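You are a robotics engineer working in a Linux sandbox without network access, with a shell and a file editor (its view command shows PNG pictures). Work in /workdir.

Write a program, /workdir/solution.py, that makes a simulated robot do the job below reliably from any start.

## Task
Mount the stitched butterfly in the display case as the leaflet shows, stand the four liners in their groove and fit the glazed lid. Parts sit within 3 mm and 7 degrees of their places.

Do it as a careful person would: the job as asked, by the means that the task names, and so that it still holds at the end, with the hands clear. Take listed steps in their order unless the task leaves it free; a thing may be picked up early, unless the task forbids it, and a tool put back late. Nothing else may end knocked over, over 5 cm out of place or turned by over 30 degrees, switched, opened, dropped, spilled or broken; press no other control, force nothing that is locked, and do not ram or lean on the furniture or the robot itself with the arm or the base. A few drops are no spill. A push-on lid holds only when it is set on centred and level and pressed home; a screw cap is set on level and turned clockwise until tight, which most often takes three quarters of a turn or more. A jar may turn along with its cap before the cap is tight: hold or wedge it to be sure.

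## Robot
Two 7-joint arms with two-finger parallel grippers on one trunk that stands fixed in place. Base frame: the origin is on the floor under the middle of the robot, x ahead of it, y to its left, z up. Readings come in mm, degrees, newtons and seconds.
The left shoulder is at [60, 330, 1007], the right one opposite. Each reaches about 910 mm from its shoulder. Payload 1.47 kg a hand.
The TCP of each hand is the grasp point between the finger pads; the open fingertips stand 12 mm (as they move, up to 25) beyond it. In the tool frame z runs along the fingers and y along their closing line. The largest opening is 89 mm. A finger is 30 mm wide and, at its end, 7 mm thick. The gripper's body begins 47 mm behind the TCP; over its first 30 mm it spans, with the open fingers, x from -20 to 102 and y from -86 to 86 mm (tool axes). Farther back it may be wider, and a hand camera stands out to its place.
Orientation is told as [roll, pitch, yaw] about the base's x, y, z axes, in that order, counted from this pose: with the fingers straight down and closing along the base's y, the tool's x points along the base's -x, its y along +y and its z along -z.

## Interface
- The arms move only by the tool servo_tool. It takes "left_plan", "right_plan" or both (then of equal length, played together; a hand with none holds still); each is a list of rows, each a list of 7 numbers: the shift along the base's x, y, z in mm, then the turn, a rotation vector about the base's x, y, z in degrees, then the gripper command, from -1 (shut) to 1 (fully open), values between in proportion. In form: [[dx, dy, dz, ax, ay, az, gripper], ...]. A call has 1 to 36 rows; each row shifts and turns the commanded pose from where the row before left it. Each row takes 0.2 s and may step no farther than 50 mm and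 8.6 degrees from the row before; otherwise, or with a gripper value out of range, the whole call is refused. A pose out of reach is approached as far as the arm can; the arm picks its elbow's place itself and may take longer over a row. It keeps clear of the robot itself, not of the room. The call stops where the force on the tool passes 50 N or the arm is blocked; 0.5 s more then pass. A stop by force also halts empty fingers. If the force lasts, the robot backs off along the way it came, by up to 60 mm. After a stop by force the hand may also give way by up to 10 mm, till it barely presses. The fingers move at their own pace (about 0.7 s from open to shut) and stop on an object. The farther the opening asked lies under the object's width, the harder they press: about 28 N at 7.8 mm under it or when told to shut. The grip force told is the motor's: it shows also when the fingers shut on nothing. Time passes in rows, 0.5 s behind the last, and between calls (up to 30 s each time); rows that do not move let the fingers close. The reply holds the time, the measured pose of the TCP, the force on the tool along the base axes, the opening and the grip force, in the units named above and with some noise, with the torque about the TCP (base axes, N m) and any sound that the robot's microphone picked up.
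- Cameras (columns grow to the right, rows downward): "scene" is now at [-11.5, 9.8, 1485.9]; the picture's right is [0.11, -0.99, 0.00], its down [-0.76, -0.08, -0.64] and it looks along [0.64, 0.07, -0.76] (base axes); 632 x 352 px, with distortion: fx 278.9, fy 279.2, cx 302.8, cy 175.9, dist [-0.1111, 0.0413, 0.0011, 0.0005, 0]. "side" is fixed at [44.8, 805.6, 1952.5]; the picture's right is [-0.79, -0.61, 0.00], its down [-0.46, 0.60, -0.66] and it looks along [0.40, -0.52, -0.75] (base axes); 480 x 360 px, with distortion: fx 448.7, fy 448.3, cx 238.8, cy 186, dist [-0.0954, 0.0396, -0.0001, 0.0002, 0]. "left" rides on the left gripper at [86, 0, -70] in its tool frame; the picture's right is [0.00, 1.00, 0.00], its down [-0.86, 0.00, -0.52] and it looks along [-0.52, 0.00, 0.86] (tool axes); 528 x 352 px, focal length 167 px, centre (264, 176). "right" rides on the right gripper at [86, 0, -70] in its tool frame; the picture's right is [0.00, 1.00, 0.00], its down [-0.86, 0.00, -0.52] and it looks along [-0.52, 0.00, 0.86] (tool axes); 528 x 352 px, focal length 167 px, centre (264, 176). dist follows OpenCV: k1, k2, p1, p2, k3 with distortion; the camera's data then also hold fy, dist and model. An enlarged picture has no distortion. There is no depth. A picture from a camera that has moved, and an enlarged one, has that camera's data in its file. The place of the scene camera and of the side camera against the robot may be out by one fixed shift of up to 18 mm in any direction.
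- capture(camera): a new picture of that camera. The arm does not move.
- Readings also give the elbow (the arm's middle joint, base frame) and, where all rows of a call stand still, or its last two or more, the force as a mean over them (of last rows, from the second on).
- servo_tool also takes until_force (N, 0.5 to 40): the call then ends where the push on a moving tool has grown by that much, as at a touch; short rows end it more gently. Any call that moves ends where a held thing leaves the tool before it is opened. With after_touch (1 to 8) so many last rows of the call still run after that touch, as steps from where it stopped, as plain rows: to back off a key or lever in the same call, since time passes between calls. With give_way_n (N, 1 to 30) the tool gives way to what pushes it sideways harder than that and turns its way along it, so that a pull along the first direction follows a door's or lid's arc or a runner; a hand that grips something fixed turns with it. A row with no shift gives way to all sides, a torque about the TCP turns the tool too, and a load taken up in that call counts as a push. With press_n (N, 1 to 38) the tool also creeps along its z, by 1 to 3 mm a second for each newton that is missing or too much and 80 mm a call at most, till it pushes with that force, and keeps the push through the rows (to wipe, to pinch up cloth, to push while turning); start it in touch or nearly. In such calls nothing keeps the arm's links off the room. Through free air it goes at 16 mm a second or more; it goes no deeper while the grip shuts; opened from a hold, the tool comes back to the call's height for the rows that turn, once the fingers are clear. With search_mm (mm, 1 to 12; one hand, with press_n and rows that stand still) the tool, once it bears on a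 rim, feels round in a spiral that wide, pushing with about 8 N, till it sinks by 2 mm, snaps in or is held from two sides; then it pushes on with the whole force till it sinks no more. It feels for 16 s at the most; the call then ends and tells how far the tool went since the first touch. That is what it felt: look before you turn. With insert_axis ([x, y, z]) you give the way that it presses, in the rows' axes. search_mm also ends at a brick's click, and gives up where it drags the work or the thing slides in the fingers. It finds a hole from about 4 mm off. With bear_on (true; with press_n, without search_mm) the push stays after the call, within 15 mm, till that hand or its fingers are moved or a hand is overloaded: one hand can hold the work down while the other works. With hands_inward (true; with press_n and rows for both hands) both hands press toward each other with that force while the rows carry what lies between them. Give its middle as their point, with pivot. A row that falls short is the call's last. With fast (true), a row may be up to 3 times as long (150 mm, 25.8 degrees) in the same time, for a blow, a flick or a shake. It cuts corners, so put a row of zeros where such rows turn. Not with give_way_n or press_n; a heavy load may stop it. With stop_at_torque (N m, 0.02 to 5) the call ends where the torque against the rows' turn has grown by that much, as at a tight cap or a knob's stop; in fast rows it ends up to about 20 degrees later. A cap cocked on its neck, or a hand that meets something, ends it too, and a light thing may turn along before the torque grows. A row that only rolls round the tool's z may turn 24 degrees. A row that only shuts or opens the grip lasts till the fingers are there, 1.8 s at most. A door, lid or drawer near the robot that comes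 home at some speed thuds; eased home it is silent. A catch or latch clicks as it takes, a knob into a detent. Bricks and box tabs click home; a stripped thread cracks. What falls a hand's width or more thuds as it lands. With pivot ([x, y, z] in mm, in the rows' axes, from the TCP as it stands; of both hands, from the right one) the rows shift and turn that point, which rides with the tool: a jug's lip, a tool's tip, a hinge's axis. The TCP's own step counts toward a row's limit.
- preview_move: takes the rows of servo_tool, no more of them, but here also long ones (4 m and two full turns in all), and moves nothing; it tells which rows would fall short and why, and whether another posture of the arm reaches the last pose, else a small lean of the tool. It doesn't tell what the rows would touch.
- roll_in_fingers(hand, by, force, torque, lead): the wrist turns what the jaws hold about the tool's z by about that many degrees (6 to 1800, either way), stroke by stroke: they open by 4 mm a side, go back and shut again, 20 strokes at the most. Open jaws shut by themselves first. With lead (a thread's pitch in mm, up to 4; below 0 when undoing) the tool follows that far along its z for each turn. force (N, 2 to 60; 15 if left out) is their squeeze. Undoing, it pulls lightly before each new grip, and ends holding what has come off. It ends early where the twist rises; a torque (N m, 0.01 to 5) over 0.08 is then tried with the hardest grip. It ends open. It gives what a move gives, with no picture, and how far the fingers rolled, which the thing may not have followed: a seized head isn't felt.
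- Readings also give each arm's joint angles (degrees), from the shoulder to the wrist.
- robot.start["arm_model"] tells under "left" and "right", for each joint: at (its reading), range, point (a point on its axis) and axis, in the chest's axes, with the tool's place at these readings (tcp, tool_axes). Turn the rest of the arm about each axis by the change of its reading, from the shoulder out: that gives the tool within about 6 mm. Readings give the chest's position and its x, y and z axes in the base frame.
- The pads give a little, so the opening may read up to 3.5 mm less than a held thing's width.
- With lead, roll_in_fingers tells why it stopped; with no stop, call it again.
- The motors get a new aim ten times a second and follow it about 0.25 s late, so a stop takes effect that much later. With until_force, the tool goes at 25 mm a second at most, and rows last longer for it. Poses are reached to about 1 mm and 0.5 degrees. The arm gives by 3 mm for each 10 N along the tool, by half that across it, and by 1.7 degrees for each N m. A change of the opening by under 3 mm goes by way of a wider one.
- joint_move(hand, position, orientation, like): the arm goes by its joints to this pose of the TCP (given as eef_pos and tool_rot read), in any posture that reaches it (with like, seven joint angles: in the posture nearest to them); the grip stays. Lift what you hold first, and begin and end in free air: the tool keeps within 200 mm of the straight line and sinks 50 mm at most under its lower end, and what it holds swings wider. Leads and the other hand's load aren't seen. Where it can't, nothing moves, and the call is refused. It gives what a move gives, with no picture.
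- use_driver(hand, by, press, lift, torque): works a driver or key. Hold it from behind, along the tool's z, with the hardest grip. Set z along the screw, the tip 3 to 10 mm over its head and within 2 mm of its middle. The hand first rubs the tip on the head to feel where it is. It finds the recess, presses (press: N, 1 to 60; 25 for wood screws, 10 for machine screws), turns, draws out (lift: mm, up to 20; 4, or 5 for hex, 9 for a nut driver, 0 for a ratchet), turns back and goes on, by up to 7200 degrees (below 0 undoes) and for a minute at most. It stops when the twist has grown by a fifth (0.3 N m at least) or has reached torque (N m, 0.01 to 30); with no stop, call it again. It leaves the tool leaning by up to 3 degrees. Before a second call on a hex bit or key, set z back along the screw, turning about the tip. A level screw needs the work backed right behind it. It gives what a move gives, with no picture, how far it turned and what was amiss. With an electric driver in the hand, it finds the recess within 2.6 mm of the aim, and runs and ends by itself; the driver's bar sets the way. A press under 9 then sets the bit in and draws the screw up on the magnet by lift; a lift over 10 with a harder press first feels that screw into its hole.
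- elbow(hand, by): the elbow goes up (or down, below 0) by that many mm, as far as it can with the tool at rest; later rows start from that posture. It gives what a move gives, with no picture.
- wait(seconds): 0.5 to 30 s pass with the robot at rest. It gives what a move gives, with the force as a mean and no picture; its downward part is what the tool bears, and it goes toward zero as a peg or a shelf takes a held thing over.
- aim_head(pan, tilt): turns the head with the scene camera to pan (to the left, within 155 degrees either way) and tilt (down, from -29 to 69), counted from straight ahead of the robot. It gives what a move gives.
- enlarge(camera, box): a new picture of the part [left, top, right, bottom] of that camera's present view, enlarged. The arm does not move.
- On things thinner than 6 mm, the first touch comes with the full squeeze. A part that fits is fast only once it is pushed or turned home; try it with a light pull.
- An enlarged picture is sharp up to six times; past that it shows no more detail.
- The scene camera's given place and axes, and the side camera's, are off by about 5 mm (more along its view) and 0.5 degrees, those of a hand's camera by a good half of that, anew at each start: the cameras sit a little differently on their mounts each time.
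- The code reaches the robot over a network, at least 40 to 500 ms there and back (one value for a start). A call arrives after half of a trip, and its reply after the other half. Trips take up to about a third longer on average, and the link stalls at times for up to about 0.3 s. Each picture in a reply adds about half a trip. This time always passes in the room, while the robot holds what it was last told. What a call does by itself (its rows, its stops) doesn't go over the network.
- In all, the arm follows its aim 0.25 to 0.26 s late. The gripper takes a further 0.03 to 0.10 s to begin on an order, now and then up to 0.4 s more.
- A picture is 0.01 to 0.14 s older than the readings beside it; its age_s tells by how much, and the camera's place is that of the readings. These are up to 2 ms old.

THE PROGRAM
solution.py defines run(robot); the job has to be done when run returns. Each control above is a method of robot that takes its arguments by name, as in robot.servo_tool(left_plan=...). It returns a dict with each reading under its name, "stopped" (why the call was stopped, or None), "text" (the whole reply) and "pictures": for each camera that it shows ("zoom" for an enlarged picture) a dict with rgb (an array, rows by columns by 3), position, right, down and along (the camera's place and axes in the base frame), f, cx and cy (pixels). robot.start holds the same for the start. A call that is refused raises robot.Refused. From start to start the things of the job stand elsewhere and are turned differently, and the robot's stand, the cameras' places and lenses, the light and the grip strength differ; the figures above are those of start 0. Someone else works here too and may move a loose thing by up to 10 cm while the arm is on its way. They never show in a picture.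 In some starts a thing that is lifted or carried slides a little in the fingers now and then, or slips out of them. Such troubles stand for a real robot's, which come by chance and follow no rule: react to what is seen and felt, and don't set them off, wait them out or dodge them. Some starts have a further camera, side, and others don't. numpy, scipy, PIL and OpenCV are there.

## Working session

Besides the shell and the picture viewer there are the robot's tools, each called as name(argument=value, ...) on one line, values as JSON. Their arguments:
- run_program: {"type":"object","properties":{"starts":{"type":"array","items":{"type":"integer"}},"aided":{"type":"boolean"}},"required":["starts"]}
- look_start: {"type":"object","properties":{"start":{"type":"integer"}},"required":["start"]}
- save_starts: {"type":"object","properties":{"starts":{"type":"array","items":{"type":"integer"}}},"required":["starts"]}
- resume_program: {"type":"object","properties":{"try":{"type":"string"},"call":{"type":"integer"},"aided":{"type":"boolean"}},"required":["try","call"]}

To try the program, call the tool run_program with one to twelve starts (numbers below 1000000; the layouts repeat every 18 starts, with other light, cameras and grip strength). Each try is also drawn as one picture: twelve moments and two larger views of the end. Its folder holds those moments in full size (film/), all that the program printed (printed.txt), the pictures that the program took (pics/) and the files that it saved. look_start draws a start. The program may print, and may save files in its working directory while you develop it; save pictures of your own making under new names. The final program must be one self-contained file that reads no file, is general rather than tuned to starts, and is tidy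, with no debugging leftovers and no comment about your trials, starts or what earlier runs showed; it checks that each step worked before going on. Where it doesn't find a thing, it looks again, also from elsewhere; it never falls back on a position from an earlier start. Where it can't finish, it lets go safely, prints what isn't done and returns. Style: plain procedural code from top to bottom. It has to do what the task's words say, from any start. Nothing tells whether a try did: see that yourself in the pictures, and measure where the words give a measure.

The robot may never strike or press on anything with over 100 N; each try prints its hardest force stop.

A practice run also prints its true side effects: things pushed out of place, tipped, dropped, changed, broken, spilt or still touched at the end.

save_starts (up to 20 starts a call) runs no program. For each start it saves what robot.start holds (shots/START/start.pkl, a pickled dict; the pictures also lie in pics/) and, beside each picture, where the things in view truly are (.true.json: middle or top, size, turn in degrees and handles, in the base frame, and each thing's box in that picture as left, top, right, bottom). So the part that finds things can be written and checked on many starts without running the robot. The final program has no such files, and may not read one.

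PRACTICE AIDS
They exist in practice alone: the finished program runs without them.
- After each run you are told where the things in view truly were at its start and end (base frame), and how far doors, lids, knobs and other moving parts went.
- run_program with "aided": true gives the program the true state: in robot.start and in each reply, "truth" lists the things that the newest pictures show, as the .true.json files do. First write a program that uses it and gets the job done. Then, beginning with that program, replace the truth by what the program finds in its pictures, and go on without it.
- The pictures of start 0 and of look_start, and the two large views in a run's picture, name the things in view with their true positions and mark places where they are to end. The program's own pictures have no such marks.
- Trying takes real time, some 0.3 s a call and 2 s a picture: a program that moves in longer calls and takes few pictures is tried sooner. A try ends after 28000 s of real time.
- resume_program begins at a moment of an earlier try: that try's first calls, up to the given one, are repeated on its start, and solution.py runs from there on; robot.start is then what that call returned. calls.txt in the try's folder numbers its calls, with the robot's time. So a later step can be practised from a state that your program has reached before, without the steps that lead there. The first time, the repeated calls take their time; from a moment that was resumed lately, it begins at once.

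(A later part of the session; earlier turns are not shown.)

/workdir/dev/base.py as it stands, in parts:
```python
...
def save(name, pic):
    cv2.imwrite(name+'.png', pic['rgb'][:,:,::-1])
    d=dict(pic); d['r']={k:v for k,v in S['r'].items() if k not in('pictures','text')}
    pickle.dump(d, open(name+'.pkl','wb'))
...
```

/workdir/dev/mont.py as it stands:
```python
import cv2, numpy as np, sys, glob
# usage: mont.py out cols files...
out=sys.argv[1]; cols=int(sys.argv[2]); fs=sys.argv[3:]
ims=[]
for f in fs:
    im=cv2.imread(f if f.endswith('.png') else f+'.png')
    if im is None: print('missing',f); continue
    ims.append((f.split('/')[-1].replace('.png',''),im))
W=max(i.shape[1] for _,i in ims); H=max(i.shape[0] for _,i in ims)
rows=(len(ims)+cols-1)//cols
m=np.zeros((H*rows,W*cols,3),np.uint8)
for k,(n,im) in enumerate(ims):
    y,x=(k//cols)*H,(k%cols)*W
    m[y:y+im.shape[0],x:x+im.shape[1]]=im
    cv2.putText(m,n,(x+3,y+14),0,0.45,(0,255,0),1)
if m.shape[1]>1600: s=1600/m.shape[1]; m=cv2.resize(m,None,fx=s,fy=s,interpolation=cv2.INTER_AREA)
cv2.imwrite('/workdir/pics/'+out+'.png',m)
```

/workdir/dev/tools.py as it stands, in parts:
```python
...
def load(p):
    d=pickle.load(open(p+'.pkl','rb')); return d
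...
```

View /workdir/pics/a.png

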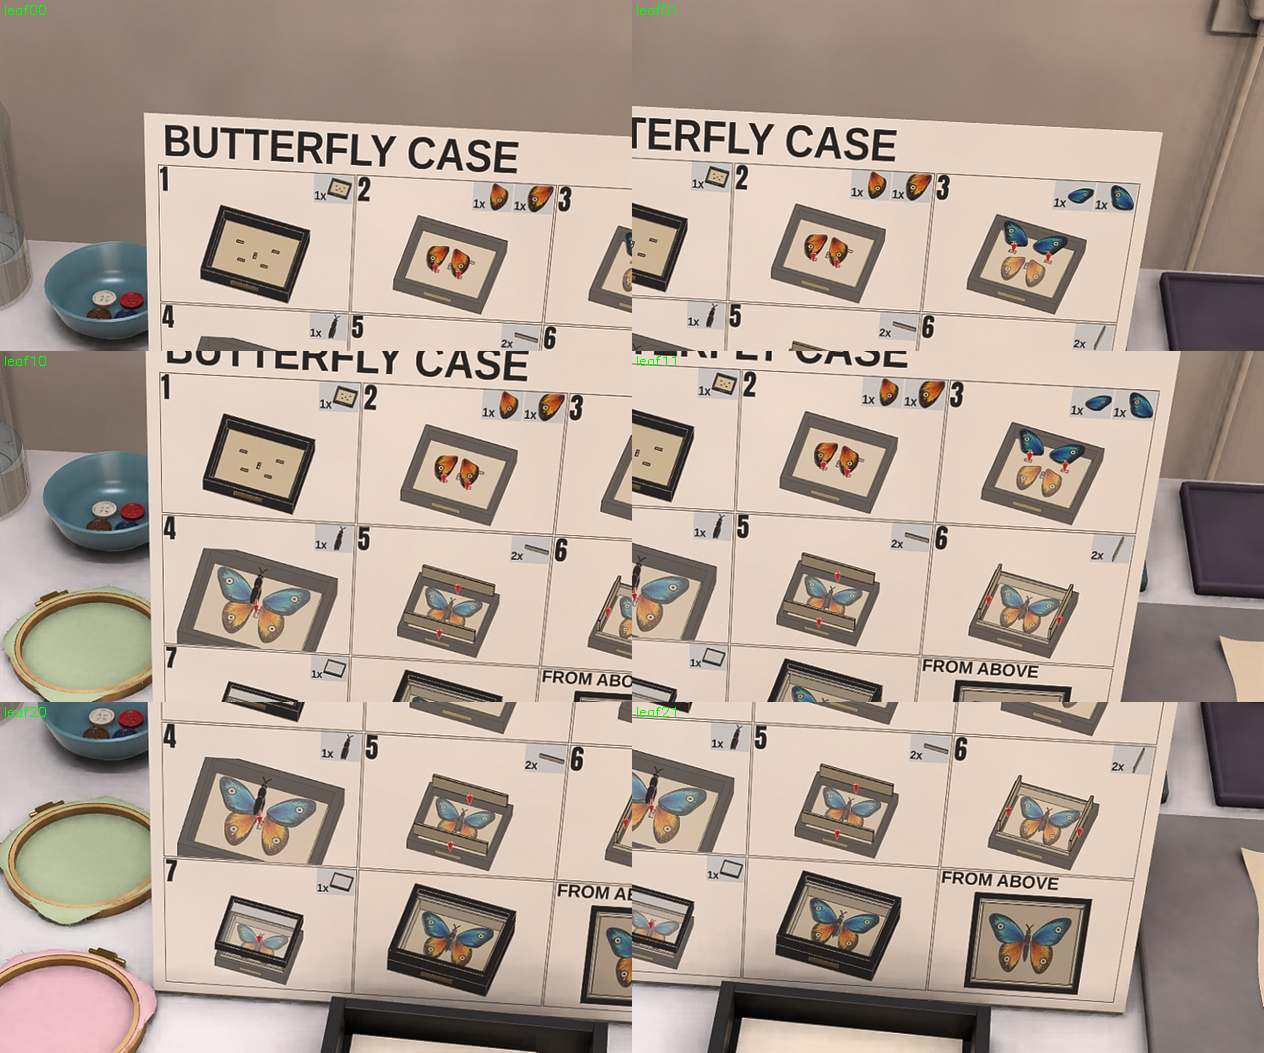

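View /workdir/pics/b.png

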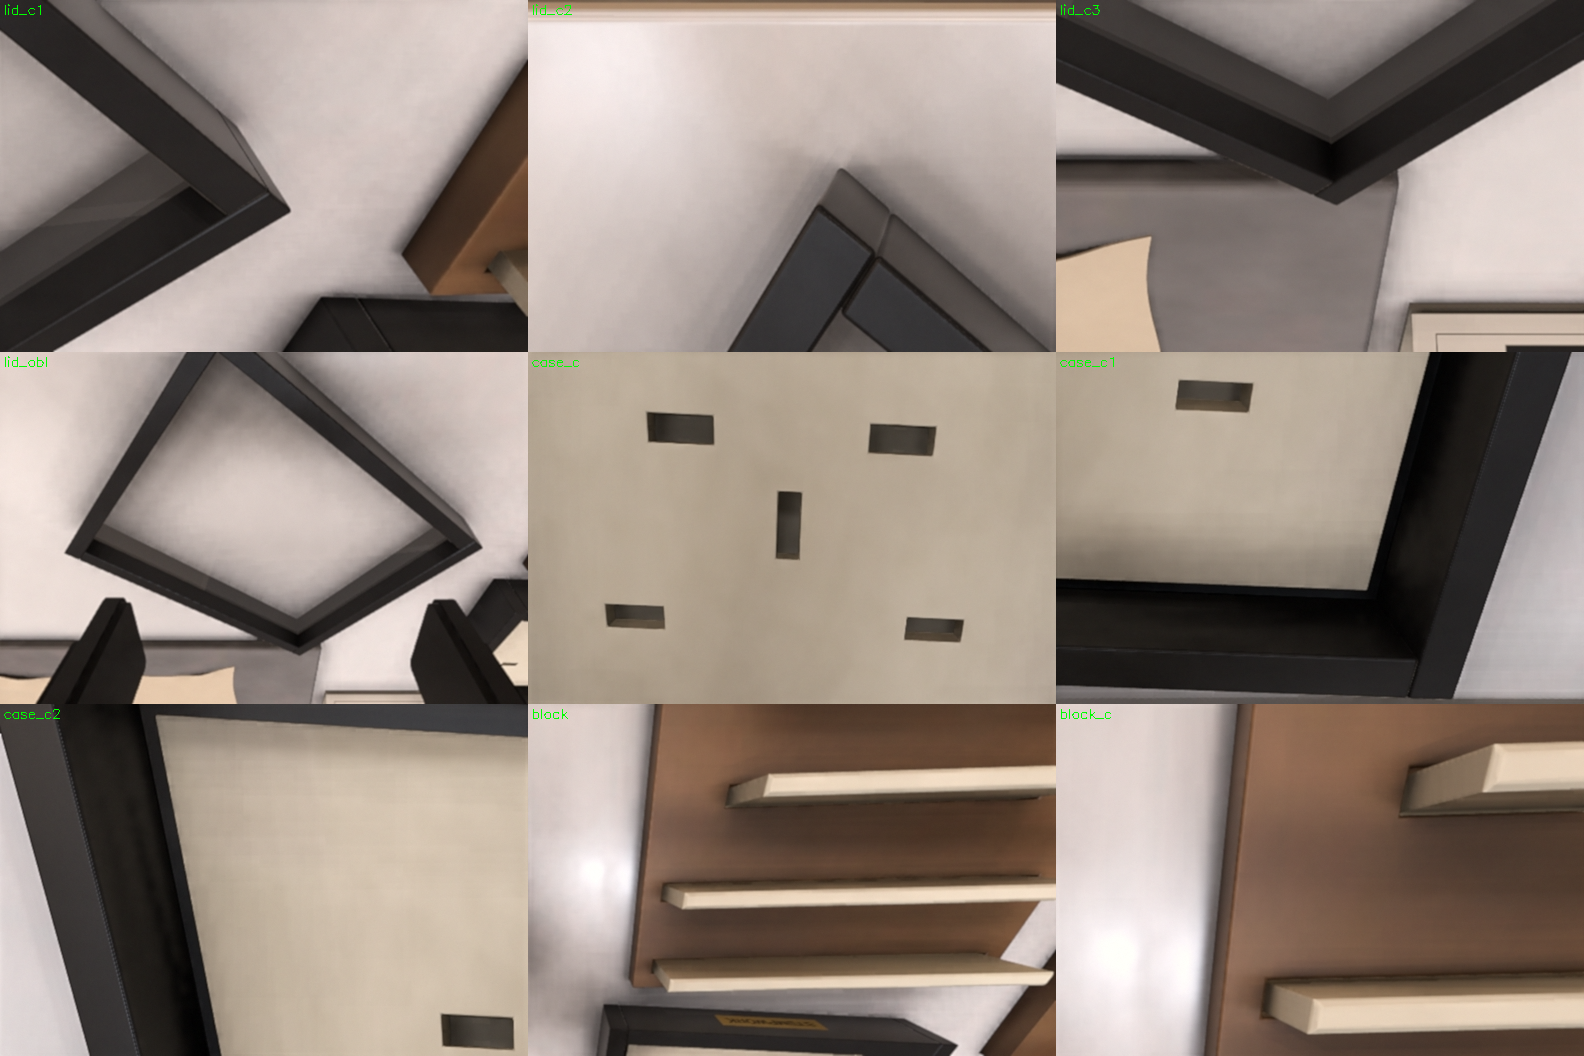

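```bash
cd /workdir/dev; cat t2.py | head -60; python3 -c "
import cv2,scipy,numpy,pickle; print(cv2.__version__,scipy.__version__,numpy.__version__, hasattr(cv2,'SIFT_create'))
d=pickle.load(open('../runs/006_start17/calz0.pkl','rb'))
for k,v in d.items(): print(k, v.shape if k=='rgb' else v)
"; cat e2.py; python3 mont.py a 4 ../runs/006_start17/{fing_front_c,fing_front_cw,fing_front_o,fing_front_w,fing_side,fing_side_w,own-1,own0}.png
```

```text
from tools import *
d='../runs/006_start17/'
pics=[load(d+f'cal{i}') for i in range(7)]+[load(d+f'calz{i}') for i in range(7)]
def model(g):
    fx,fy,hx,hy,by,sl,sw,pw,ph=g
    rs=[rectpts(s*fx,fy,sl,sw,7,3,.7) for s in(-1,1)]+[rectpts(s*hx,hy,sl,sw,7,3,.7) for s in(-1,1)]+[rectpts(0,by,sw,sl,3,7,.7)]
    p,n=rectpts(0,0,pw,ph,15,15); rs.append((p,-n))
    return np.vstack([r[0] for r in rs]),np.vstack([r[1] for r in rs])
x=np.array([0,0,0,0,0,0, 580,3,754,-92, 37,22,24,-19,-1,14,5.3,154,124],float)
imgs=[gaussian_filter(gray(p),.7) for p in pics]
def world(x):
    P,N=model(x[10:]); R=rz(x[9]); return P@R.T+x[6:9],N@R.T
for it,reach in enumerate([5,4,2.5,1.5,1,1]):
    P,N=world(x)
    obs=[find_edges(fix(p,x[:6]),im,P,N,reach,1) for p,im in zip(pics,imgs)]
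    def res(x):
        P,N=world(x)
        return np.concatenate([(((proj(fix(p,x[:6]),P)-o)*n).sum(1)/p['f']*180)[ok] for p,(o,n,ok) in zip(pics,obs)])
    if it<2:
        s=least_squares(lambda y:res(np.r_[y,x[10:]]),x[:10],loss='cauchy',f_scale=.5); x[:10]=s.x
    else:
        s=least_squares(res,x,loss='cauchy',f_scale=.15); x=s.x
    print(np.round(x,2),np.median(np.abs(s.fun)))
np.save('cal006.npy',x)
P,N=world(x)
for p,(o,n,ok) in zip(pics,obs):
    def r1(y):
        R=rz(x[9]+y[2]); Pm,_=model(x[10:]); return (((proj(fix(p,x[:6]),Pm@R.T+x[6:9]+[y[0],y[1],y[3]])-o)*n).sum(1)/p['f']*180)[ok]
    s=least_squares(r1,np.zeros(4),loss='cauchy',f_scale=.15); print(np.round(s.x,2),np.round(np.median(np.abs(s.fun)),3))
4.12.0 1.16.1 2.3.5 True
position [630.8   3.  937.5]
right [-2.0e-04 -1.0e+00 -3.7e-03]
down [-0.8539 -0.0018  0.5203]
along [-0.5203  0.0032 -0.8539]
f 679.1
cx 264.0
cy 375.0
age_s 0.033
rgb (352, 528, 3)
r {'stopped': None, 'time_s': 11.0, 'left_eef_pos': [543.8, 3.5, 868.9], 'left_tool_rot': [-0.2, -0.2, 180.0], 'left_wrist_force': [0.6, 0.7, -0.1], 'left_moment': [0.01, 0.03, 0.02], 'left_width': 88.9, 'left_gripper_force': 0.1, 'left_joint angles': [21.2, 28.3, 15.3, 96.3, -8.7, 56.9, 39.5], 'left_elbow': [226.5, 251.0, 1242.4], 'right_eef_pos': [420.1, -380.1, 979.7], 'right_tool_rot': [-0.1, 0.2, -179.9], 'right_wrist_force': [0.8, 0.5, 0.0], 'right_moment': [-0.02, -0.01, -0.03], 'right_width': 88.7, 'right_gripper_force': 0.0, 'right_joint angles': [-4.4, -21.2, -3.2, 135.8, -1.2, 65.1, -7.0], 'right_elbow': [1.9, -330.9, 1297.0], 'chest position': [-0.0, -0.1, 1006.9], 'chest axes': [[1.0, 0.0, 0.0], [0.0, 1.0, 0.0], [0.0, 0.0, 1.0]], 'head pan, tilt': [5.0, 56.7], 'truth': [{'name': 'display case', 'centre': [580.0, 3.0, 756.0], 'size': [190.0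, 160.0, 32.0], 'yaw': -92.0, 'tilt': 0, 'foot_top_z': [740.0, 772.0]}, {'name': 'hind wing', 'centre': [392.0, 189.0, 755.0], 'size': [38.0, 57.0, 19.0], 'yaw': -86.0, 'tilt': 0, 'foot_top_z': [746.0, 765.0]}, {'name': 'fore wing', 'centre': [483.0, 210.0, 759.0], 'size': [60.0, 48.0, 26.0], 'yaw': -86.0, 'tilt': 0, 'foot_top_z': [746.0, 772.0]}, {'name': 'hind wing', 'centre': [383.0, 321.0, 755.0], 'size': [38.0, 57.0, 19.0], 'yaw': -86.0, 'tilt': 0, 'foot_top_z': [746.0, 765.0]}, {'name': 'fore wing', 'centre': [476.0, 312.0, 759.0], 'size': [60.0, 48.0, 26.0], 'yaw': -86.0, 'tilt': 0, 'foot_top_z': [746.0, 772.0]}, {'name': 'butterfly body', 'centre': [567.0, 249.0, 757.0], 'size': [10.0, 54.0, 34.0], 'yaw': -130.0, 'tilt': 0, 'foot_top_z': [740.0, 774.0]}, {'name': 'long liner', 'centre': [466.0, 19.0, 763.0], 'size': [169.0, 6.0, 37.0], 'yaw': -88.0, 'tilt': 0, 'foot_top_z': [745.0, 782.0]}, {'name': 'long liner', 'centre': [430.0, 18.0, 763.0], 'size': [169.0, 6.0, 37.0], 'yaw': -88.0, 'tilt': 0, 'foot_top_z': [745.0, 782.0]}, {'name': 'short liner', 'centre': [394.0, 17.0, 763.0], 'size': [126.0, 6.0, 37.0], 'yaw': -88.0, 'tilt': 0, 'foot_top_z': [745.0, 782.0]}, {'name': 'short liner', 'centre': [358.0, 16.0, 763.0], 'size': [126.0, 6.0, 37.0], 'yaw': -88.0, 'tilt': 0, 'foot_top_z': [745.0, 782.0]}, {'name': 'glazed lid', 'centre': [440.0, -256.0, 754.0], 'size': [190.0, 160.0, 28.0], 'yaw': 51.0, 'tilt': 0, 'foot_top_z': [740.0, 768.0]}, {'name': 'liner block', 'centre': [412.0, 18.0, 747.0], 'size': [190.0, 132.0, 14.0], 'yaw': -88.0, 'tilt': 0, 'foot_top_z': [740.0, 754.0]}, {'name': 'butterfly leaflet', 'centre': [780.0, 15.0, 873.0], 'size': [420.0, 193.0, 265.0], 'yaw': -90.0, 'tilt': 0, 'foot_top_z': [740.0, 1005.0]}, {'name': 'wing board', 'centre': [434.0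, 258.0, 747.0], 'size': [200.0, 180.0, 14.0], 'yaw': -86.0, 'tilt': 0, 'foot_top_z': [740.0, 754.0]}, {'name': 'embroidery hoop', 'centre': [654.0, 288.0, 744.0], 'size': [140.0, 132.0, 8.0], 'yaw': -20.0, 'tilt': 0, 'foot_top_z': [740.0, 748.0]}, {'name': 'linen square', 'centre': [743.0, -423.0, 753.0], 'corners': [[860.0, -548.0, 753.0], [854.0, -292.0, 759.0], [609.0, -290.0, 753.0], [617.0, -547.0, 759.0]], 'top_z': 759.0}], 'arm_model': {'left': {'at': [38.76, -18.34, -15.34, 124.15, -4.98, 73.63, -154.44], 'range': [[-175.0, 175.0], [-116.0, 118.0], [-175.0, 175.0], [-3.0, 181.0], [-175.0, 175.0], [-95.0, 178.0], [-175.0, 175.0]], 'point': [[60.0, 330.0, 0.0], [60.0, 330.0, 0.0], [-11.9, 387.7, 278.1], [34.3, 368.5, 294.0], [353.2, 223.3, 271.6], [353.2, 223.3, 271.6], [421.8, 190.5, 174.6]], 'axis': [[0.0, 0.0, -1.0], [0.626, 0.7798, 0.0], [0.2454, -0.197, -0.9492], [0.408, 0.9092, -0.0832], [-0.8655, 0.4141, 0.2818], [0.4316, 0.902, 0.0], [0.0, 0.0, 1.0]], 'slides': [False, False, False, False, False, False, False], 'tcp': [421.8, 190.5, 24.8], 'tool_axes': [[-1.0, 0.0001, 0.0], [0.0001, 1.0, 0.0], [0.0, 0.0, -1.0]]}, 'right': {'at': [81.98, -26.21, -50.76, 125.27, -20.95, 73.14, -139.37], 'range': [[-175.0, 175.0], [-116.0, 118.0], [-175.0, 175.0], [-3.0, 181.0], [-175.0, 175.0], [-95.0, 178.0], [-175.0, 175.0]], 'point': [[60.0, -330.0, 0.0], [60.0, -330.0, 0.0], [41.9, -458.1, 262.9], [86.4, -434.3, 277.5], [369.1, -228.3, 247.5], [369.1, -228.3, 247.5], [426.8, -178.8, 150.5]], 'axis': [[0.0, 0.0, 1.0], [-0.9902, 0.1395, 0.0], [-0.0616, -0.4374, 0.8972], [-0.5294, 0.7763, 0.3421], [0.7264, 0.6231, -0.2899], [-0.6511, 0.759, -0.0002], [0.0002, 0.0, -1.0]], 'slides': [False, False, False, False, False, False, False], 'tcp': [426.9, -178.8, 0.7], 'tool_axes':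 [[-1.0, 0.0001, -0.0002], [0.0001, 1.0, 0.0], [0.0002, 0.0, -1.0]]}}, "left joints allow a turn about the tool's z of": [240.0, -150.0], '1.82 times; it has an f, cx and cy of its own': '', '4.06 times; it has an f, cx and cy of its own': ''}
def run(robot):
    init(robot)
    D=rz(180)@R0
    r=call('joint_move',hand='right',position=[420,-380,980],orientation=[0,0,180],like=[0,-10,0,120,0,50,0])
    print(r['text'])
    r=call('joint_move',hand='left',position=[420,250,980],orientation=[0,0,180],like=[0,-10,0,120,0,50,0])
    print(r['text'])
    case=np.array(things('display case')[0]['centre'])
    def view(h,P,R,off):
        move(h,np.array(P)+off-R@CAM,R)
    for i,(yaw,tilt,off) in enumerate([(180,0,[50,0,180]),(180,-25,[0,0,180]),(120,0,[30,-50,180]),(90,0,[0,-60,170]),(240,0,[30,50,180]),(270,0,[0,70,170]),(180,-45,[-70,0,170])]):
        R=ry(tilt)@rz(yaw)@R0
        view('left',case,R,np.array(off)); zoom('left',f'cal{i}',case,290); zoom('left',f'calz{i}',case,130)
    R=ry(-30)@D
    for i,t in enumerate(things('hind wing')+things('fore wing')+things('butterfly body')):
        c=np.array(t['centre'])+[0,0,5]
        view('left',c,R,[0,0,170]); zoom('left',f'part{i}_top',c,110)
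        view('left',c,D,[120,0,130]); zoom('left',f'part{i}_a',c,100)
    b=np.array(things('liner block')[0]['centre'])
    view('left',b,R,[0,0,220]);zoom('left','block',b,220)
    view('left',b,R,[0,90,220]);zoom('left','block1',b+[0,70,0],160)
    view('left',b,D,[120,130,170]);zoom('left','block2',b+[0,70,0],160)
    move('left',[420,200,900],D)
    for g in [1,.5,0,-.4,-.7,-1]:
        move('left',[420,200,900],D,g=g,hold=3)
        save(f'own{g}',call('capture',camera='left')['pictures']['left'])
        zoom('left',f'ownz{g}',[420,200,885],200)
    # right camera looks at left fingers
    move('left',[480,-20,950],D,g=-.4)
    Rr=rx(55)@rz(270)@R0
    def look(h,P,R,Dd):
        al=R@[-.5178,0,.8555]
        move(h,np.array(P)-al*Dd-R@CAM,R)
    move('right',[480,-300,950],rz(90)@R0)
    Rr=rx(59)@rz(90)@R0
    look('right',[480,-20,945],Rr,230)
    zoom('right','fing_side',[480,-20,945],88)
    move('left',[480,-20,950],rz(270)@R0,g=-.4)
    zoom('right','fing_front',[480,-20,945],88)
    zoom('right','fing_front_w',[480,-20,1000],250)
    move('left',[480,-20,950],g=-1,hold=3)
    zoom('right','fing_front_c',[480,-20,945],88)
    zoom('right','fing_front_cw',[480,-20,1000],250)
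    move('left',[480,-20,950],g=0.2,hold=3)
    zoom('right','fing_front_o',[480,-20,945],88)
    move('left',[480,-20,950],D,g=-1)
    zoom('right','fing_side_w',[480,-20,1000],250)
    move('right',[420,-380,980],D)
    # touch the table
    for g in [-1,-.5,0,.4]:
        move('left',[400,450,790],D,g=g,hold=3)
        move('left',[400,450,772],D)
        r=move('left',[400,450,745],D,step=1,until_force=3)
        move('left',[400,450,790],D)
```

View /workdir/pics/a.png

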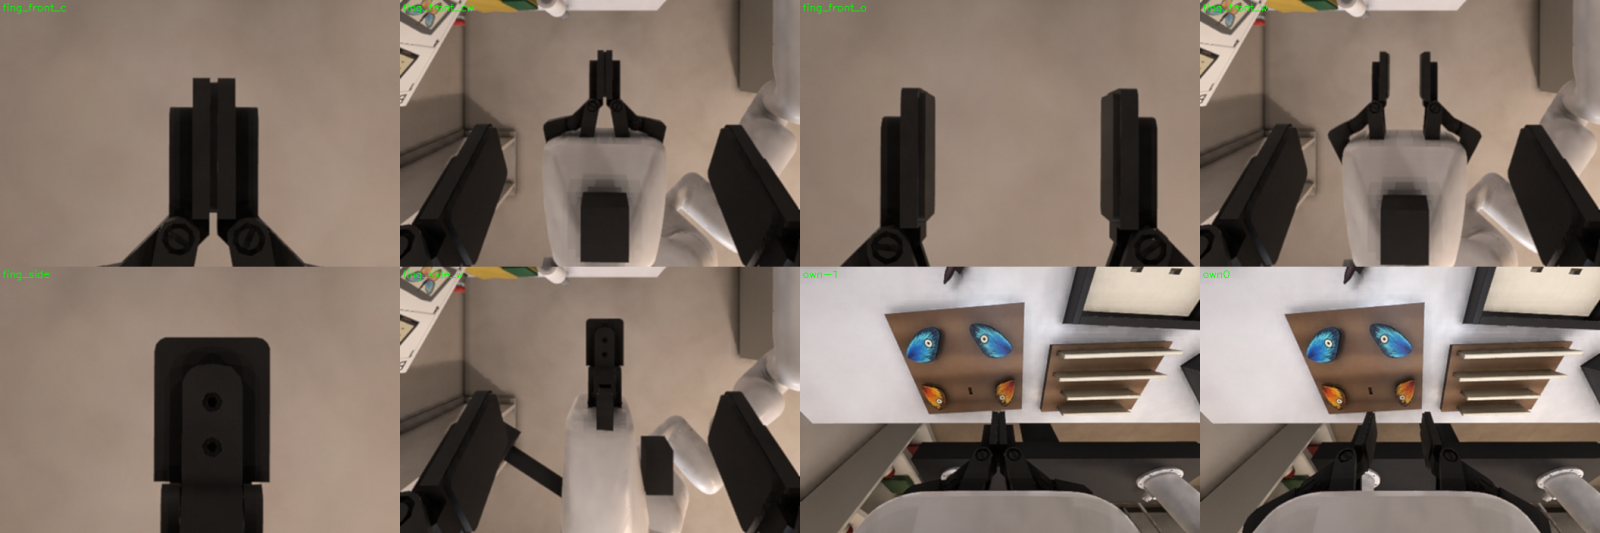

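```bash
mkdir -p /workdir/src; cd /workdir/src
cat > 0_head.py <<'EOF'
"""Mounts the butterfly in the display case, stands the liners in their groove and fits the lid.

Poses are 4x4 matrices in the base frame (mm, degrees). A thing's frame lies in the middle of its underside,
with x along its long side and z up. A hand's frame lies at the TCP, with x along the closing line,
y toward its camera and z back along the fingers.
"""
import cv2
import numpy as np
from numpy.linalg import inv, norm
from scipy.ndimage import map_coordinates
from scipy.optimize import least_squares
from scipy.spatial.transform import Rotation

STATE = {}


# ---------------------------------------------------------------- geometry

def shift(x=0, y=0, z=0):
    pose = np.eye(4)
    pose[:3, 3] = x, y, z
    return pose


def turn(x=0, y=0, z=0):
    pose = np.eye(4)
    pose[:3, :3] = Rotation.from_rotvec([x, y, z], degrees=True).as_matrix()
    return pose


def carry(pose, points):
    return np.asarray(points, float) @ pose[:3, :3].T + pose[:3, 3]


def nudged(pose, change):
    return pose @ shift(*change[:3]) @ turn(*change[3:])


def rotvec(matrix):
    return Rotation.from_matrix(matrix[:3, :3]).as_rotvec(degrees=True)


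def offset(first, second):
    """The shift and turn that lead from the first pose to the second, in the first one's axes."""
    between = inv(first) @ second
    return np.r_[between[:3, 3], rotvec(between)]


def wrapped(angle, period=360):
    return (angle + period / 2) % period - period / 2


def heading(pose):
    """The part of a pose's turn that goes about the vertical."""
    return np.degrees(np.arctan2(pose[1, 0] - pose[0, 1], pose[0, 0] + pose[1, 1]))


def lean(pose):
    return np.degrees(np.arccos(np.clip(pose[2, 2], -1, 1)))


def upright(pose, z=None):
    return shift(pose[0, 3], pose[1, 3], pose[2, 3] if z is None else z) @ turn(z=heading(pose))


def solve(misfit, spread, noise):
    """The change that makes the misfits smallest, outliers aside; spread tells how far each unknown may be off."""
    spread = np.asarray(spread, float)
    free = np.eye(len(spread))[spread > 0] * spread

    def costs(unknown):
        error = misfit(unknown @ free) / noise
        return np.r_[np.sign(error) * np.sqrt(np.log1p(error ** 2)), unknown]
    return least_squares(costs, np.zeros(len(free)), method="lm", xtol=1e-4, ftol=1e-4).x @ free

EOF
cat > 1_shapes.py <<'EOF'

# ---------------------------------------------------------------- shapes, each a list of convex solids

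def box(xs, ys, zs):
    return np.array([[x, y, z] for x in xs for y in ys for z in zs], float)


def slab(length, width, low, high, x=0, y=0):
    return box((x - length / 2, x + length / 2), (y - width / 2, y + width / 2), {low, high})


def walls(length, width, thick, low, high):
    return ([slab(length, thick, low, high, y=side * (width - thick) / 2) for side in (-1, 1)]
            + [slab(thick, width, low, high, x=side * (length - thick) / 2) for side in (-1, 1)])


def ring(radius, count=16):
    angles = np.arange(count) * 2 * np.pi / count
    return radius * np.stack([np.cos(angles), np.sin(angles), 0 * angles], 1)


def spindle(*stations):
    return np.vstack([ring(radius)[:, [0, 2, 1]] + [0, y, 29] for y, radius in stations])

EOF
cat > 2_vision.py <<'EOF'

# ---------------------------------------------------------------- pictures

def read_picture(shot, camera):
    given = shift(*shot["position"])
    given[:3, :3] = Rotation.from_matrix(np.stack([shot["right"], shot["down"], shot["along"]], 1)).as_matrix()
    rgb = cv2.GaussianBlur(shot["rgb"].astype(np.float32), (0, 0), 0.6)
    return {"given": given, "pose": nudged(given, STATE["mount"][camera]), "f": shot["f"],
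            "centre": np.array([shot["cx"], shot["cy"]]) - 0.5, "rgb": rgb, "gray": rgb.mean(2), "blockers": []}


def project(pic, points):
    seen = carry(inv(pic["pose"]), points)
    return pic["centre"] + pic["f"] * seen[..., :2] / np.maximum(seen[..., 2:], 5)


def on_plane(pic, pixels, plane):
    """Where the rays through these pixels meet the plane z = 0 of a frame, in that frame."""
    camera = inv(plane) @ pic["pose"]
    rays = np.c_[(pixels - pic["centre"]) / pic["f"], np.ones(len(pixels))] @ camera[:3, :3].T
    return camera[:3, 3] - rays * camera[2, 3] / rays[:, 2:]


def plan_grid(half, step):
    """The points of a square plan view that reaches so far from a frame's origin."""
    ticks = np.arange(-round(half / step), round(half / step) + 1) * step
    return np.stack(np.broadcast_arrays(ticks[None], -ticks[:, None], 0.0), -1)


def plan_view(pic, plane, grid):
    pixels = project(pic, carry(plane, grid)).astype(np.float32)
    return cv2.remap(pic["rgb"], pixels[..., 0], pixels[..., 1], cv2.INTER_LINEAR, borderValue=(np.nan,) * 3)


def hull(pic, solid):
    """A solid's outline in a picture: the corners' numbers, their pixels and the outward normals of the sides."""
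    pixels = project(pic, solid)
    order = cv2.convexHull(pixels.astype(np.float32), returnPoints=False).ravel()
    sides = np.roll(pixels[order], -1, 0) - pixels[order]
    return order, pixels[order], sides[:, ::-1] * [1, -1] / (norm(sides, axis=1)[:, None] + 1e-9)


def outside(outline, pixels):
    _, corners, normals = outline
    return (pixels @ normals.T - (corners * normals).sum(1)).max(1)


def edge_marks(shape, pose, pic, reach, tone):
    """Looks for edges across a shape's visible outline. Tone is -1 for a dark thing, 0 where it isn't known."""
    outlines = [hull(pic, carry(pose, solid)) for solid in shape]
    points, normals, owners = [], [], []
    for number, (solid, (order, _, out)) in enumerate(zip(shape, outlines)):
        for first, second, normal in zip(solid[order], solid[np.roll(order, -1)], out):
            count = round(0.9 * norm(second - first) ** 0.65)
            points += [first + (second - first) * (k + 1) / (count + 1) for k in range(count)]
            normals += [normal] * count
            owners += [number] * count
    points, normals = np.array(points), np.array(normals)
    pixels = project(pic, carry(pose, points))
    size = carry(inv(pic["pose"]) @ pose, points)[:, 2] / pic["f"]
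    seen = (size > 0) & (pixels > 4).all(1) & (pixels < np.array(pic["gray"].shape[::-1]) - 5).all(1)
    for number, outline in enumerate(outlines):
        seen &= (outside(outline, pixels + 2 * normals) > 0) | (np.array(owners) == number)
    for solid in pic["blockers"]:
        seen &= outside(hull(pic, solid), pixels) * size > 1
    points, normals, pixels, size = points[seen], normals[seen], pixels[seen], size[seen]
    span = np.maximum(reach / size, 2.5)
    steps = np.linspace(-1, 1, 41) * span[:, None]
    inner, outer = [map_coordinates(pic["gray"], (pixels[:, None] + normals[:, None] * (steps + side)[..., None]).T[::-1],
                                    order=1, mode="nearest").T for side in (-0.8, 0.8)]
    rise = tone * (inner - outer) if tone else np.abs(inner - outer)
    rise = np.maximum(rise, 0)
    best = (rise * (1 - 0.4 * np.linspace(-1, 1, 41) ** 2)).argmax(1)
    peak, place = [values[np.arange(len(points)), best][:, None] for values in (rise, steps)]
    weight = np.maximum(rise - 0.6 * peak, 0) * (np.abs(steps - place) < 2.5) + 1e-9
    found = pixels + normals * ((weight * steps).sum(1) / weight.sum(1))[:, None]
    sharp = (peak[:, 0] > 5) & (best > 0) & (best < 40)
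    return {"points": points[sharp], "normals": normals[sharp], "found": found[sharp], "size": size[sharp],
            "sought": len(points)}


def edge_misfit(marks, pose, pic):
    return ((project(pic, carry(pose, marks["points"])) - marks["found"]) * marks["normals"]).sum(1) * marks["size"]


def fit(shape, pose, pics, spread, reach, tone=-1):
    """Draws a shape onto its edges in the pictures. Gives the pose and the share of the outline that matches."""
    for now in [r for r in (24, 16, 10, 6, 4, 2.5, 1.5, 1) if r <= reach]:
        marks = [edge_marks(shape, pose, pic, now, tone) for pic in pics]
        pose = nudged(pose, solve(lambda change: np.concatenate(
            [edge_misfit(m, nudged(pose, change), pic) for m, pic in zip(marks, pics)]), spread, now / 5))
    hits = sum((np.abs(edge_misfit(m, pose, pic)) < 0.35 + m["size"] / 2).sum() for m, pic in zip(marks, pics))
    return pose, hits / max(20, sum(m["sought"] for m in marks))

EOF
cd ../dev
cat > lib.py <<'EOF'
import glob, pickle, os, sys
for _f in sorted(glob.glob('/workdir/src/[0-9]_*.py')): exec(compile(open(_f).read(),_f,'exec'))
np.set_printoptions(precision=2,suppress=True,linewidth=160)
STATE['mount']={k:np.zeros(6) for k in('left','right','scene')}
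def lp(path,cam='left'):
    d=pickle.load(open('/workdir/runs/'+path+'.pkl','rb')); p=read_picture(d,cam); p['r']=d.get('r'); p['raw']=d['rgb']; return p
def draw(pic,items,scale=1.5,marks=None):
    im=cv2.resize(np.ascontiguousarray(pic.get('raw',pic['rgb']).astype(np.uint8)[:,:,::-1]),None,fx=scale,fy=scale,interpolation=cv2.INTER_CUBIC)
    for shape,pose in items:
        for s in shape:
            _,c,_=hull(pic,carry(pose,s)); cv2.polylines(im,[(((c+.5)*scale-.5)*16).astype(np.int32)],True,(0,255,0),1,cv2.LINE_AA,4)
    for m in marks or []:
        for p in m['found']: cv2.circle(im,tuple((((p+.5)*scale-.5)).round().astype(int)),1,(0,0,255),-1)
    return im
def sheet(name,ims,cols,maxw=1600):
    H=max(i.shape[0] for i in ims); W=max(i.shape[1] for i in ims); rows=-(-len(ims)//cols)
    m=np.zeros((H*rows,W*cols,3),np.uint8)
    for k,im in enumerate(ims):
        if im.ndim==2: im=np.dstack([im]*3)
        m[k//cols*H:k//cols*H+im.shape[0],k%cols*W:k%cols*W+im.shape[1]]=im
    if m.shape[1]>maxw: s=maxw/m.shape[1]; m=cv2.resize(m,None,fx=s,fy=s,interpolation=cv2.INTER_AREA)
    cv2.imwrite('/workdir/pics/'+name+'.png',m)
def show(T): return f"({T[0,3]:.2f},{T[1,3]:.2f},{T[2,3]:.2f}) yaw {heading(T):.2f} lean {lean(T):.2f}"
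def u8(v): return np.nan_to_num(v).clip(0,255).astype(np.uint8)[:,:,::-1].copy()
EOF
cat > t5.py <<'EOF'
from lib import *
def case(g):
    L,W,H,pl,pw,pz,fx,fy,hx,hy,sl,sw=g
    w=[np.vstack([a,b]) for a,b in zip(walls(L,W,10,pz,H),[slab(L,W/2-pw/2,pz,pz,y=s*(W+pw)/4) for s in(-1,1)]+[slab(L/2-pl/2,W,pz,pz,x=s*(L+pl)/4) for s in(-1,1)])]
    w=[np.vstack([a,b]) for a,b in zip(w,walls(L,W,.01,0,0))]
    return w+[slab(sl,sw,pz,pz,s*fx,fy) for s in(-1,1)]+[slab(sl,sw,pz,pz,s*hx,hy) for s in(-1,1)]+[slab(sw,sl,pz,pz)]
pics=[lp(f'006_start17/cal{i}') for i in range(7)]+[lp(f'006_start17/calz{i}') for i in range(7)]
g=np.array([190,160,32,157,127,14,38.1,22.6,24.8,-18.8,14.6,5.6]); T=shift(580,3,740)@turn(z=-92); c=np.zeros(6)
from scipy.linalg import lstsq
for it,reach in enumerate([6,4,2.5,1.5,1,1,1]):
    for p in pics: p['pose']=nudged(p['given'],c)
    S=case(g); marks=[edge_marks(S,T,p,reach,-1) for p in pics]
    # derivative of sample points wrt g by finite difference on barycentric coordinates
    V=np.vstack(S); D=np.stack([(np.vstack(case(g+e*1e-3))-V)/1e-3 for e in np.eye(12)],-1)
    def dP(P):
        out=[]
        for q in P:
            best=None
            for s0,s in zip(np.cumsum([0]+[len(s) for s in S]),S):
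                a=s[:,None];b=s[None];d=b-a;t=((q-a)*d).sum(-1)/((d*d).sum(-1)+1e-9);e=norm(a+d*t[...,None]-q,axis=-1)+(t<0)+(t>1)
                i,j=np.unravel_index(e.argmin(),e.shape)
                if best is None or e[i,j]<best[0]: best=(e[i,j],D[s0+i]*(1-t[i,j])+D[s0+j]*t[i,j])
            out.append(best[1])
        return np.array(out)
    J=[dP(m['points']) for m in marks] if it>=4 else [np.zeros((len(m['points']),3,12)) for m in marks]
    def mis(v): return np.concatenate([edge_misfit({**m,'points':m['points']+j@v[12:]},nudged(T,v[6:12]),{**p,'pose':nudged(p['given'],c+v[:6])}) for m,p,j in zip(marks,pics,J)])
    v=solve(mis,[5,5,5,1,1,1,5,5,5,0,0,3]+[1]*12,reach/5); c=c+v[:6]; T=nudged(T,v[6:12]); g=g+v[12:]
    print(reach,c,show(T),g,np.median(abs(mis(v))))
for p in pics: p['pose']=nudged(p['given'],c)
for p in pics:
    t,s=fit(case(g),T,[p],[5,5,0,0,0,3],2.5); print(offset(T,t),round(s,2))
np.save('mount006.npy',c); print(np.load('cal006.npy'))
sheet('a',[draw(p,[],1.5,[m]) for p,m in list(zip(pics,marks))[:4]],2)
EOF
time python3 t5.py
```

```text
6 [ 1.14  2.53 -2.35 -0.1   0.03  0.15] (580.77,2.30,739.40) yaw -92.58 lean 0.00 [190.  160.   32.  157.  127.   14.   38.1  22.6  24.8 -18.8  14.6   5.6] 2.237559349751802
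4 [ 1.14  2.58 -2.33 -0.09  0.03  0.15] (580.78,2.29,739.36) yaw -92.58 lean 0.00 [190.  160.   32.  157.  127.   14.   38.1  22.6  24.8 -18.8  14.6   5.6] 0.10363070379920049
2.5 [ 1.1   2.57 -2.32 -0.09  0.04  0.15] (580.78,2.30,739.33) yaw -92.57 lean 0.00 [190.  160.   32.  157.  127.   14.   38.1  22.6  24.8 -18.8  14.6   5.6] 0.10295893307100656
1.5 [ 1.07  2.53 -2.32 -0.1   0.04  0.15] (580.79,2.30,739.31) yaw -92.57 lean 0.00 [190.  160.   32.  157.  127.   14.   38.1  22.6  24.8 -18.8  14.6   5.6] 0.10011053733749047
1 [ 1.05  2.72 -2.31 -0.05  0.05  0.16] (580.78,2.30,739.17) yaw -92.59 lean 0.00 [190.39 160.43  31.7  157.17 126.92  14.3   38.14  22.65  24.78 -18.78  14.61   5.64] 0.09585410149038899
1 [ 1.06  2.72 -2.33 -0.05  0.05  0.16] (580.78,2.30,739.17) yaw -92.59 lean 0.00 [190.42 160.45  31.69 157.18 126.93  14.3   38.14  22.65  24.78 -18.78  14.61   5.64] 0.0904517465567424
1 [ 1.06  2.73 -2.33 -0.05  0.05  0.16] (580.78,2.30,739.17) yaw -92.59 lean 0.00 [190.42 160.46  31.69 157.19 126.93  14.3   38.14  22.66  24.78 -18.78  14.61   5.64] 0.09106641491143264
[-0.06 -0.02  0.    0.    0.   -0.01] 0.94
[-0.16  0.06  0.    0.    0.    0.01] 0.86
[-0.07 -0.1   0.    0.    0.    0.01] 0.94
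[0.09 0.   0.   0.   0.   0.01] 0.99
[ 0.02  0.06  0.    0.    0.   -0.04] 0.94
[ 0.19 -0.03  0.    0.    0.   -0.01] 0.97
[0.11 0.01 0.   0.   0.   0.02] 0.88
[-0.11  0.05  0.    0.    0.   -0.03] 1.0
[-0.13 -0.02  0.    0.    0.    0.  ] 1.0
[ 0.02 -0.03  0.    0.    0.   -0.01] 0.98
[0.26 0.01 0.   0.   0.   0.01] 1.0
[-0.04  0.05  0.    0.    0.   -0.04] 0.98
[0.02 0.   0.   0.   0.   0.01] 1.0
[ 0.17 -0.15  0.    0.    0.    0.01] 1.0
[  1.04   3.55  -2.05   0.22   0.06   0.13 580.8    2.3  753.29 -92.56  38.13  22.64  24.77 -18.81  -0.03  14.62   5.65 157.19 126.94]
real	0m13.654s
user	0m12.820s
sys	0m0.411s
```

View /workdir/pics/a.png

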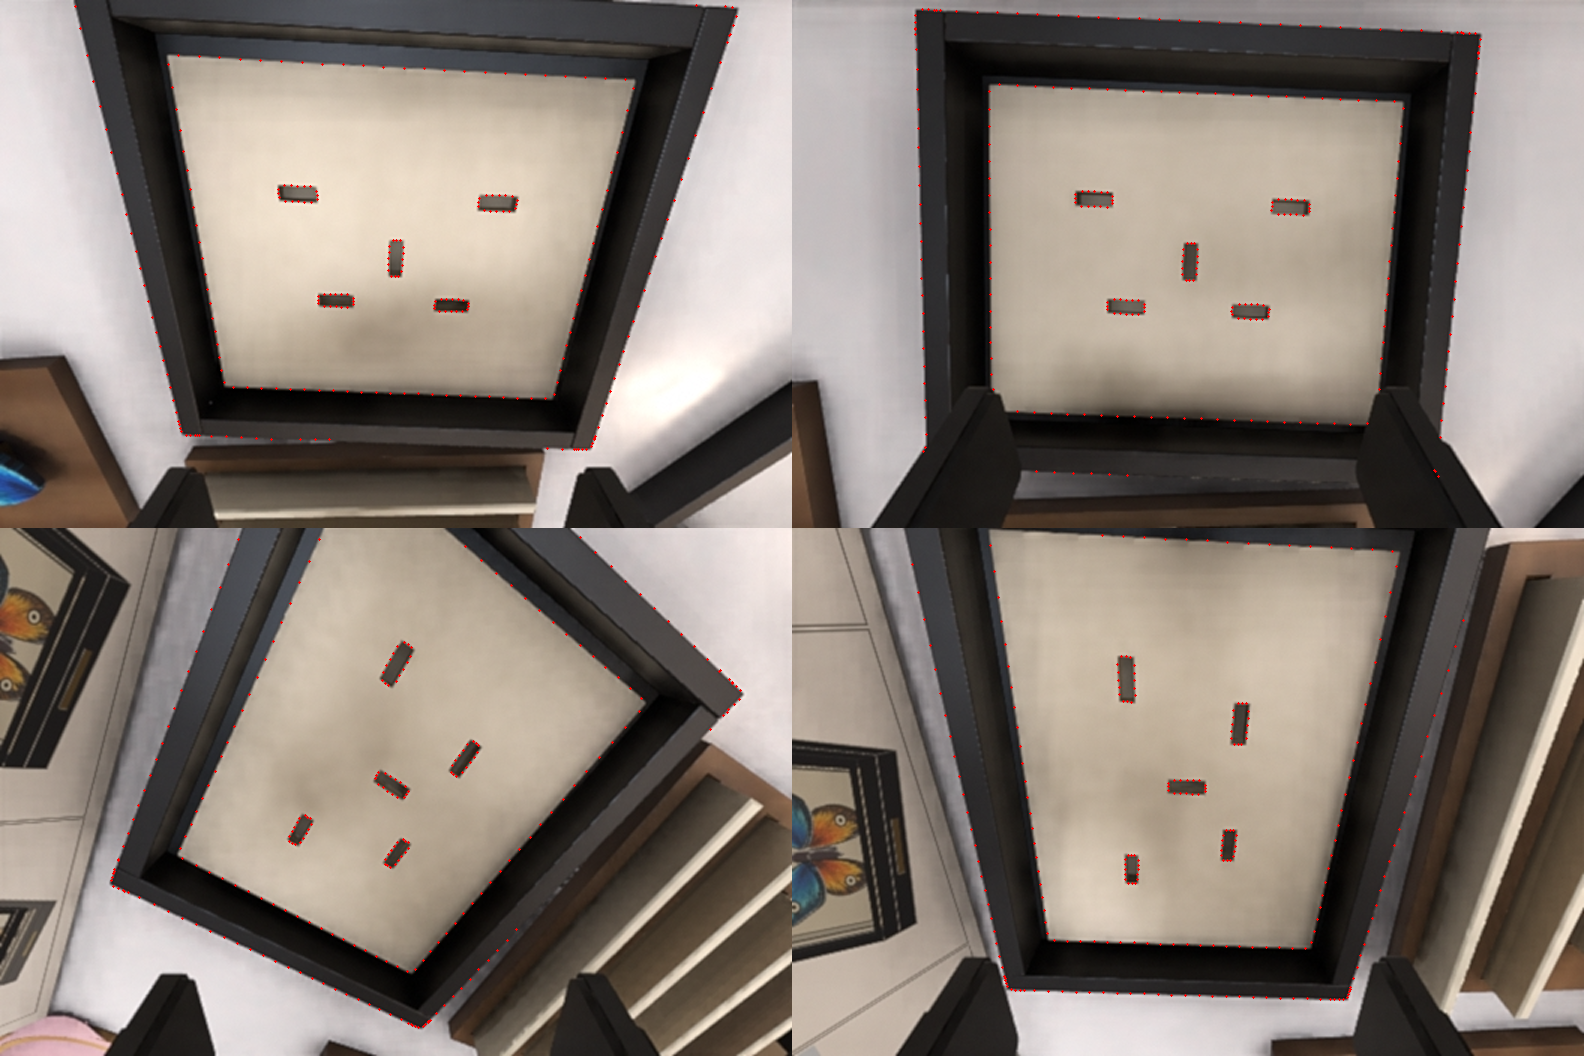

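```bash
cd /workdir/src
cat > 3_wings.py <<'EOF'

# ---------------------------------------------------------------- the stitching of the wings

def stitches(pic, face, region):
    """Distinct spots of the stitching, seen on a plane within a polygon: their pixels and their looks."""
    grid = plan_grid(48, 0.2)
    view = np.nan_to_num(plan_view(pic, face, grid)).mean(2)
    view -= cv2.GaussianBlur(view, (0, 0), 8)
    view /= np.sqrt(cv2.GaussianBlur(view ** 2, (0, 0), 12) + 16)
    mask = np.zeros(view.shape, np.uint8)
    cv2.fillConvexPoly(mask, cv2.convexHull(np.int32(region[:, :2] * [5, -5] + 240)), 255)
    spots, looks = cv2.SIFT_create(1500, enable_precise_upscale=True).detectAndCompute(
        np.clip(128 + 45 * view, 0, 255).astype(np.uint8), mask)
    places = (np.array([[*spot.pt, 240] for spot in spots]).reshape(-1, 3) - 240) * [0.2, -0.2, 0]
    return {"places": places, "pixels": project(pic, carry(face, places)), "looks": looks}


def pair_up(first, second):
    """The numbers of the spots that are alike in two sets and agree on one flat surface."""
    if min(len(first["places"]), len(second["places"])) < 12:
        return [], []
    pairs = np.array([[best.queryIdx, best.trainIdx] for best, rival
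                      in cv2.BFMatcher().knnMatch(first["looks"], second["looks"], k=2)
                      if best.distance < 0.82 * rival.distance], int).reshape(-1, 2)
    if len(pairs) < 12:
        return [], []
    _, agree = cv2.findHomography(first["places"][pairs[:, 0], :2], second["places"][pairs[:, 1], :2], cv2.RANSAC, 0.5)
    return pairs[agree.ravel() > 0].T


def surface(pics, face, region):
    """The plane of a wing's face from two pictures, or None."""
    for _ in range(2):
        first, second = [stitches(pic, face, region) for pic in pics]
        ones, twos = pair_up(first, second)
        if len(ones) < 12:
            return None
        face = nudged(face, solve(lambda change: (
            on_plane(pics[0], first["pixels"][ones], nudged(face, change))
            - on_plane(pics[1], second["pixels"][twos], nudged(face, change)))[:, :2].ravel(), [0, 0, 30, 60, 60, 0], 0.4))
    return face


def stitch_root(pic, face, region, root):
    """The point on a wing's face from which its stitches fan out."""
    grid = plan_grid(48, 0.2)
    view = np.nan_to_num(plan_view(pic, face, grid)).mean(2)
    across, down = cv2.Scharr(view, -1, 1, 0), cv2.Scharr(view, -1, 0, 1)
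    twice = [cv2.GaussianBlur(part, (0, 0), 4)[::4, ::4].ravel()
             for part in (across ** 2 - down ** 2, -2 * across * down, across ** 2 + down ** 2)]
    places = grid[::4, ::4, :2].reshape(-1, 2)
    polygon = region[:, :2].astype(np.float32)
    clear = (np.hypot(twice[0], twice[1]) > 0.7 * twice[2]) & (norm(places, axis=1) > 8)
    clear &= [cv2.pointPolygonTest(polygon, tuple(place), True) > 2 for place in places]
    angles = np.arctan2(twice[1], twice[0])[clear] / 2
    normals = np.stack([np.cos(angles), np.sin(angles)], 1)
    return root + solve(lambda change: ((root + change - places[clear]) * normals).sum(1), [5, 5], 1.5)

EOF
cd ../dev
cat > t6.py <<'EOF'
from lib import *
STATE['mount']['left']=np.load('mount006.npy')
ims=[]
for i,(c,z,kind) in enumerate([((392,189),765,'hind'),((383,321),765,'hind'),((483,210),772,'fore'),((476,312),772,'fore')]):
    pics=[lp(f'006_start17/part{i}_{s}') for s in('top','a')]
    F=shift(*c,z)@turn(z=-86.1); reg=ring(22)
    S=surface(pics,F,reg); print(i,show(S),[len(x) for x in pair_up(*[stitches(p,S,reg) for p in pics])])
    s=-1 if i in(0,2) else 1
    e={'hind':(5.4*s,-5.95),'fore':(10.2*s,4.3)}[kind]
    E=upright(S)@shift(*e)
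    for p in pics:
        a,q=fit([ring(4.7,10)],E,[p],[3,3,0,0,0,0],2.5,1); print('   eye',offset(E,a),q)
    E,q=fit([ring(4.7,10)],E,pics,[3,3,0,0,0,0],2.5,1); print('  ',show(E))
    for p in pics:
        r=stitch_root(p,E,ring(17)+{'hind':(-s*5,8,0),'fore':(-s*10,-6,0)}[kind],np.array({'hind':(-s*23.,33),'fore':(-s*39.,-20)}[kind])); print('   root',r,np.degrees(np.arctan2(r[1],abs(r[0]))),norm(r))
    g=plan_grid(42,.11); v=u8(plan_view(pics[0],E,g))
    for t in range(-40,41,10):
        k=int(round(382+t/.11)); cv2.line(v,(k,0),(k,765),(0,200,0),1); cv2.line(v,(0,k),(765,k),(0,200,0),1)
    ims.append(v); pickle.dump(E,open(f'E{i}.pkl','wb'))
sheet('a',ims,2)
EOF
time python3 t6.py
```

```text
0 (392.00,189.00,765.03) yaw -86.10 lean 0.06 [332, 332]
   eye [-0.17 -0.06  0.    0.    0.    0.  ] 1.0
   eye [0.02 0.01 0.   0.   0.   0.  ] 1.0
   (385.72,193.99,765.03) yaw -86.10 lean 0.00
   root [22.58 32.72] 55.39652773440533 39.75246206461769
   root [22.61 32.99] 55.5794479814145 39.99715985693237
1 (383.00,321.00,764.62) yaw -86.10 lean 0.18 [298, 298]
   eye [-0.01  0.11  0.    0.    0.   -0.  ] 1.0
   eye [ 0.03  0.2   0.    0.    0.   -0.  ] 1.0
   (377.63,315.19,764.62) yaw -86.10 lean 0.00
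   root [-22.3   32.56] 55.59930033631138 39.46221494566999
   root [-22.12  32.62] 55.85916518159029 39.41433155057635
2 (483.00,210.00,772.26) yaw -86.10 lean 0.13 [255, 255]
   eye [0.05 0.15 0.   0.   0.   0.  ] 1.0
   eye [-0.16  0.09  0.    0.    0.    0.  ] 1.0
   (486.68,220.53,772.26) yaw -86.10 lean 0.00
   root [ 39.62 -19.72] -26.46170407483253 44.25954300107262
   root [ 37.92 -19.09] -26.728095117969477 42.45343620476563
3 (476.00,312.00,772.18) yaw -86.10 lean 0.06 [281, 281]
   eye [0.34 0.01 0.   0.   0.   0.  ] 1.0
   eye [0.25 0.07 0.   0.   0.   0.  ] 1.0
   (481.07,301.82,772.18) yaw -86.10 lean 0.00
   root [-39.71 -19.66] -26.340996615248297 44.3144800093076
   root [-38.5  -19.16] -26.455959202648383 43.00273850767295
real	0m6.874s
user	0m7.483s
sys	0m0.743s
```

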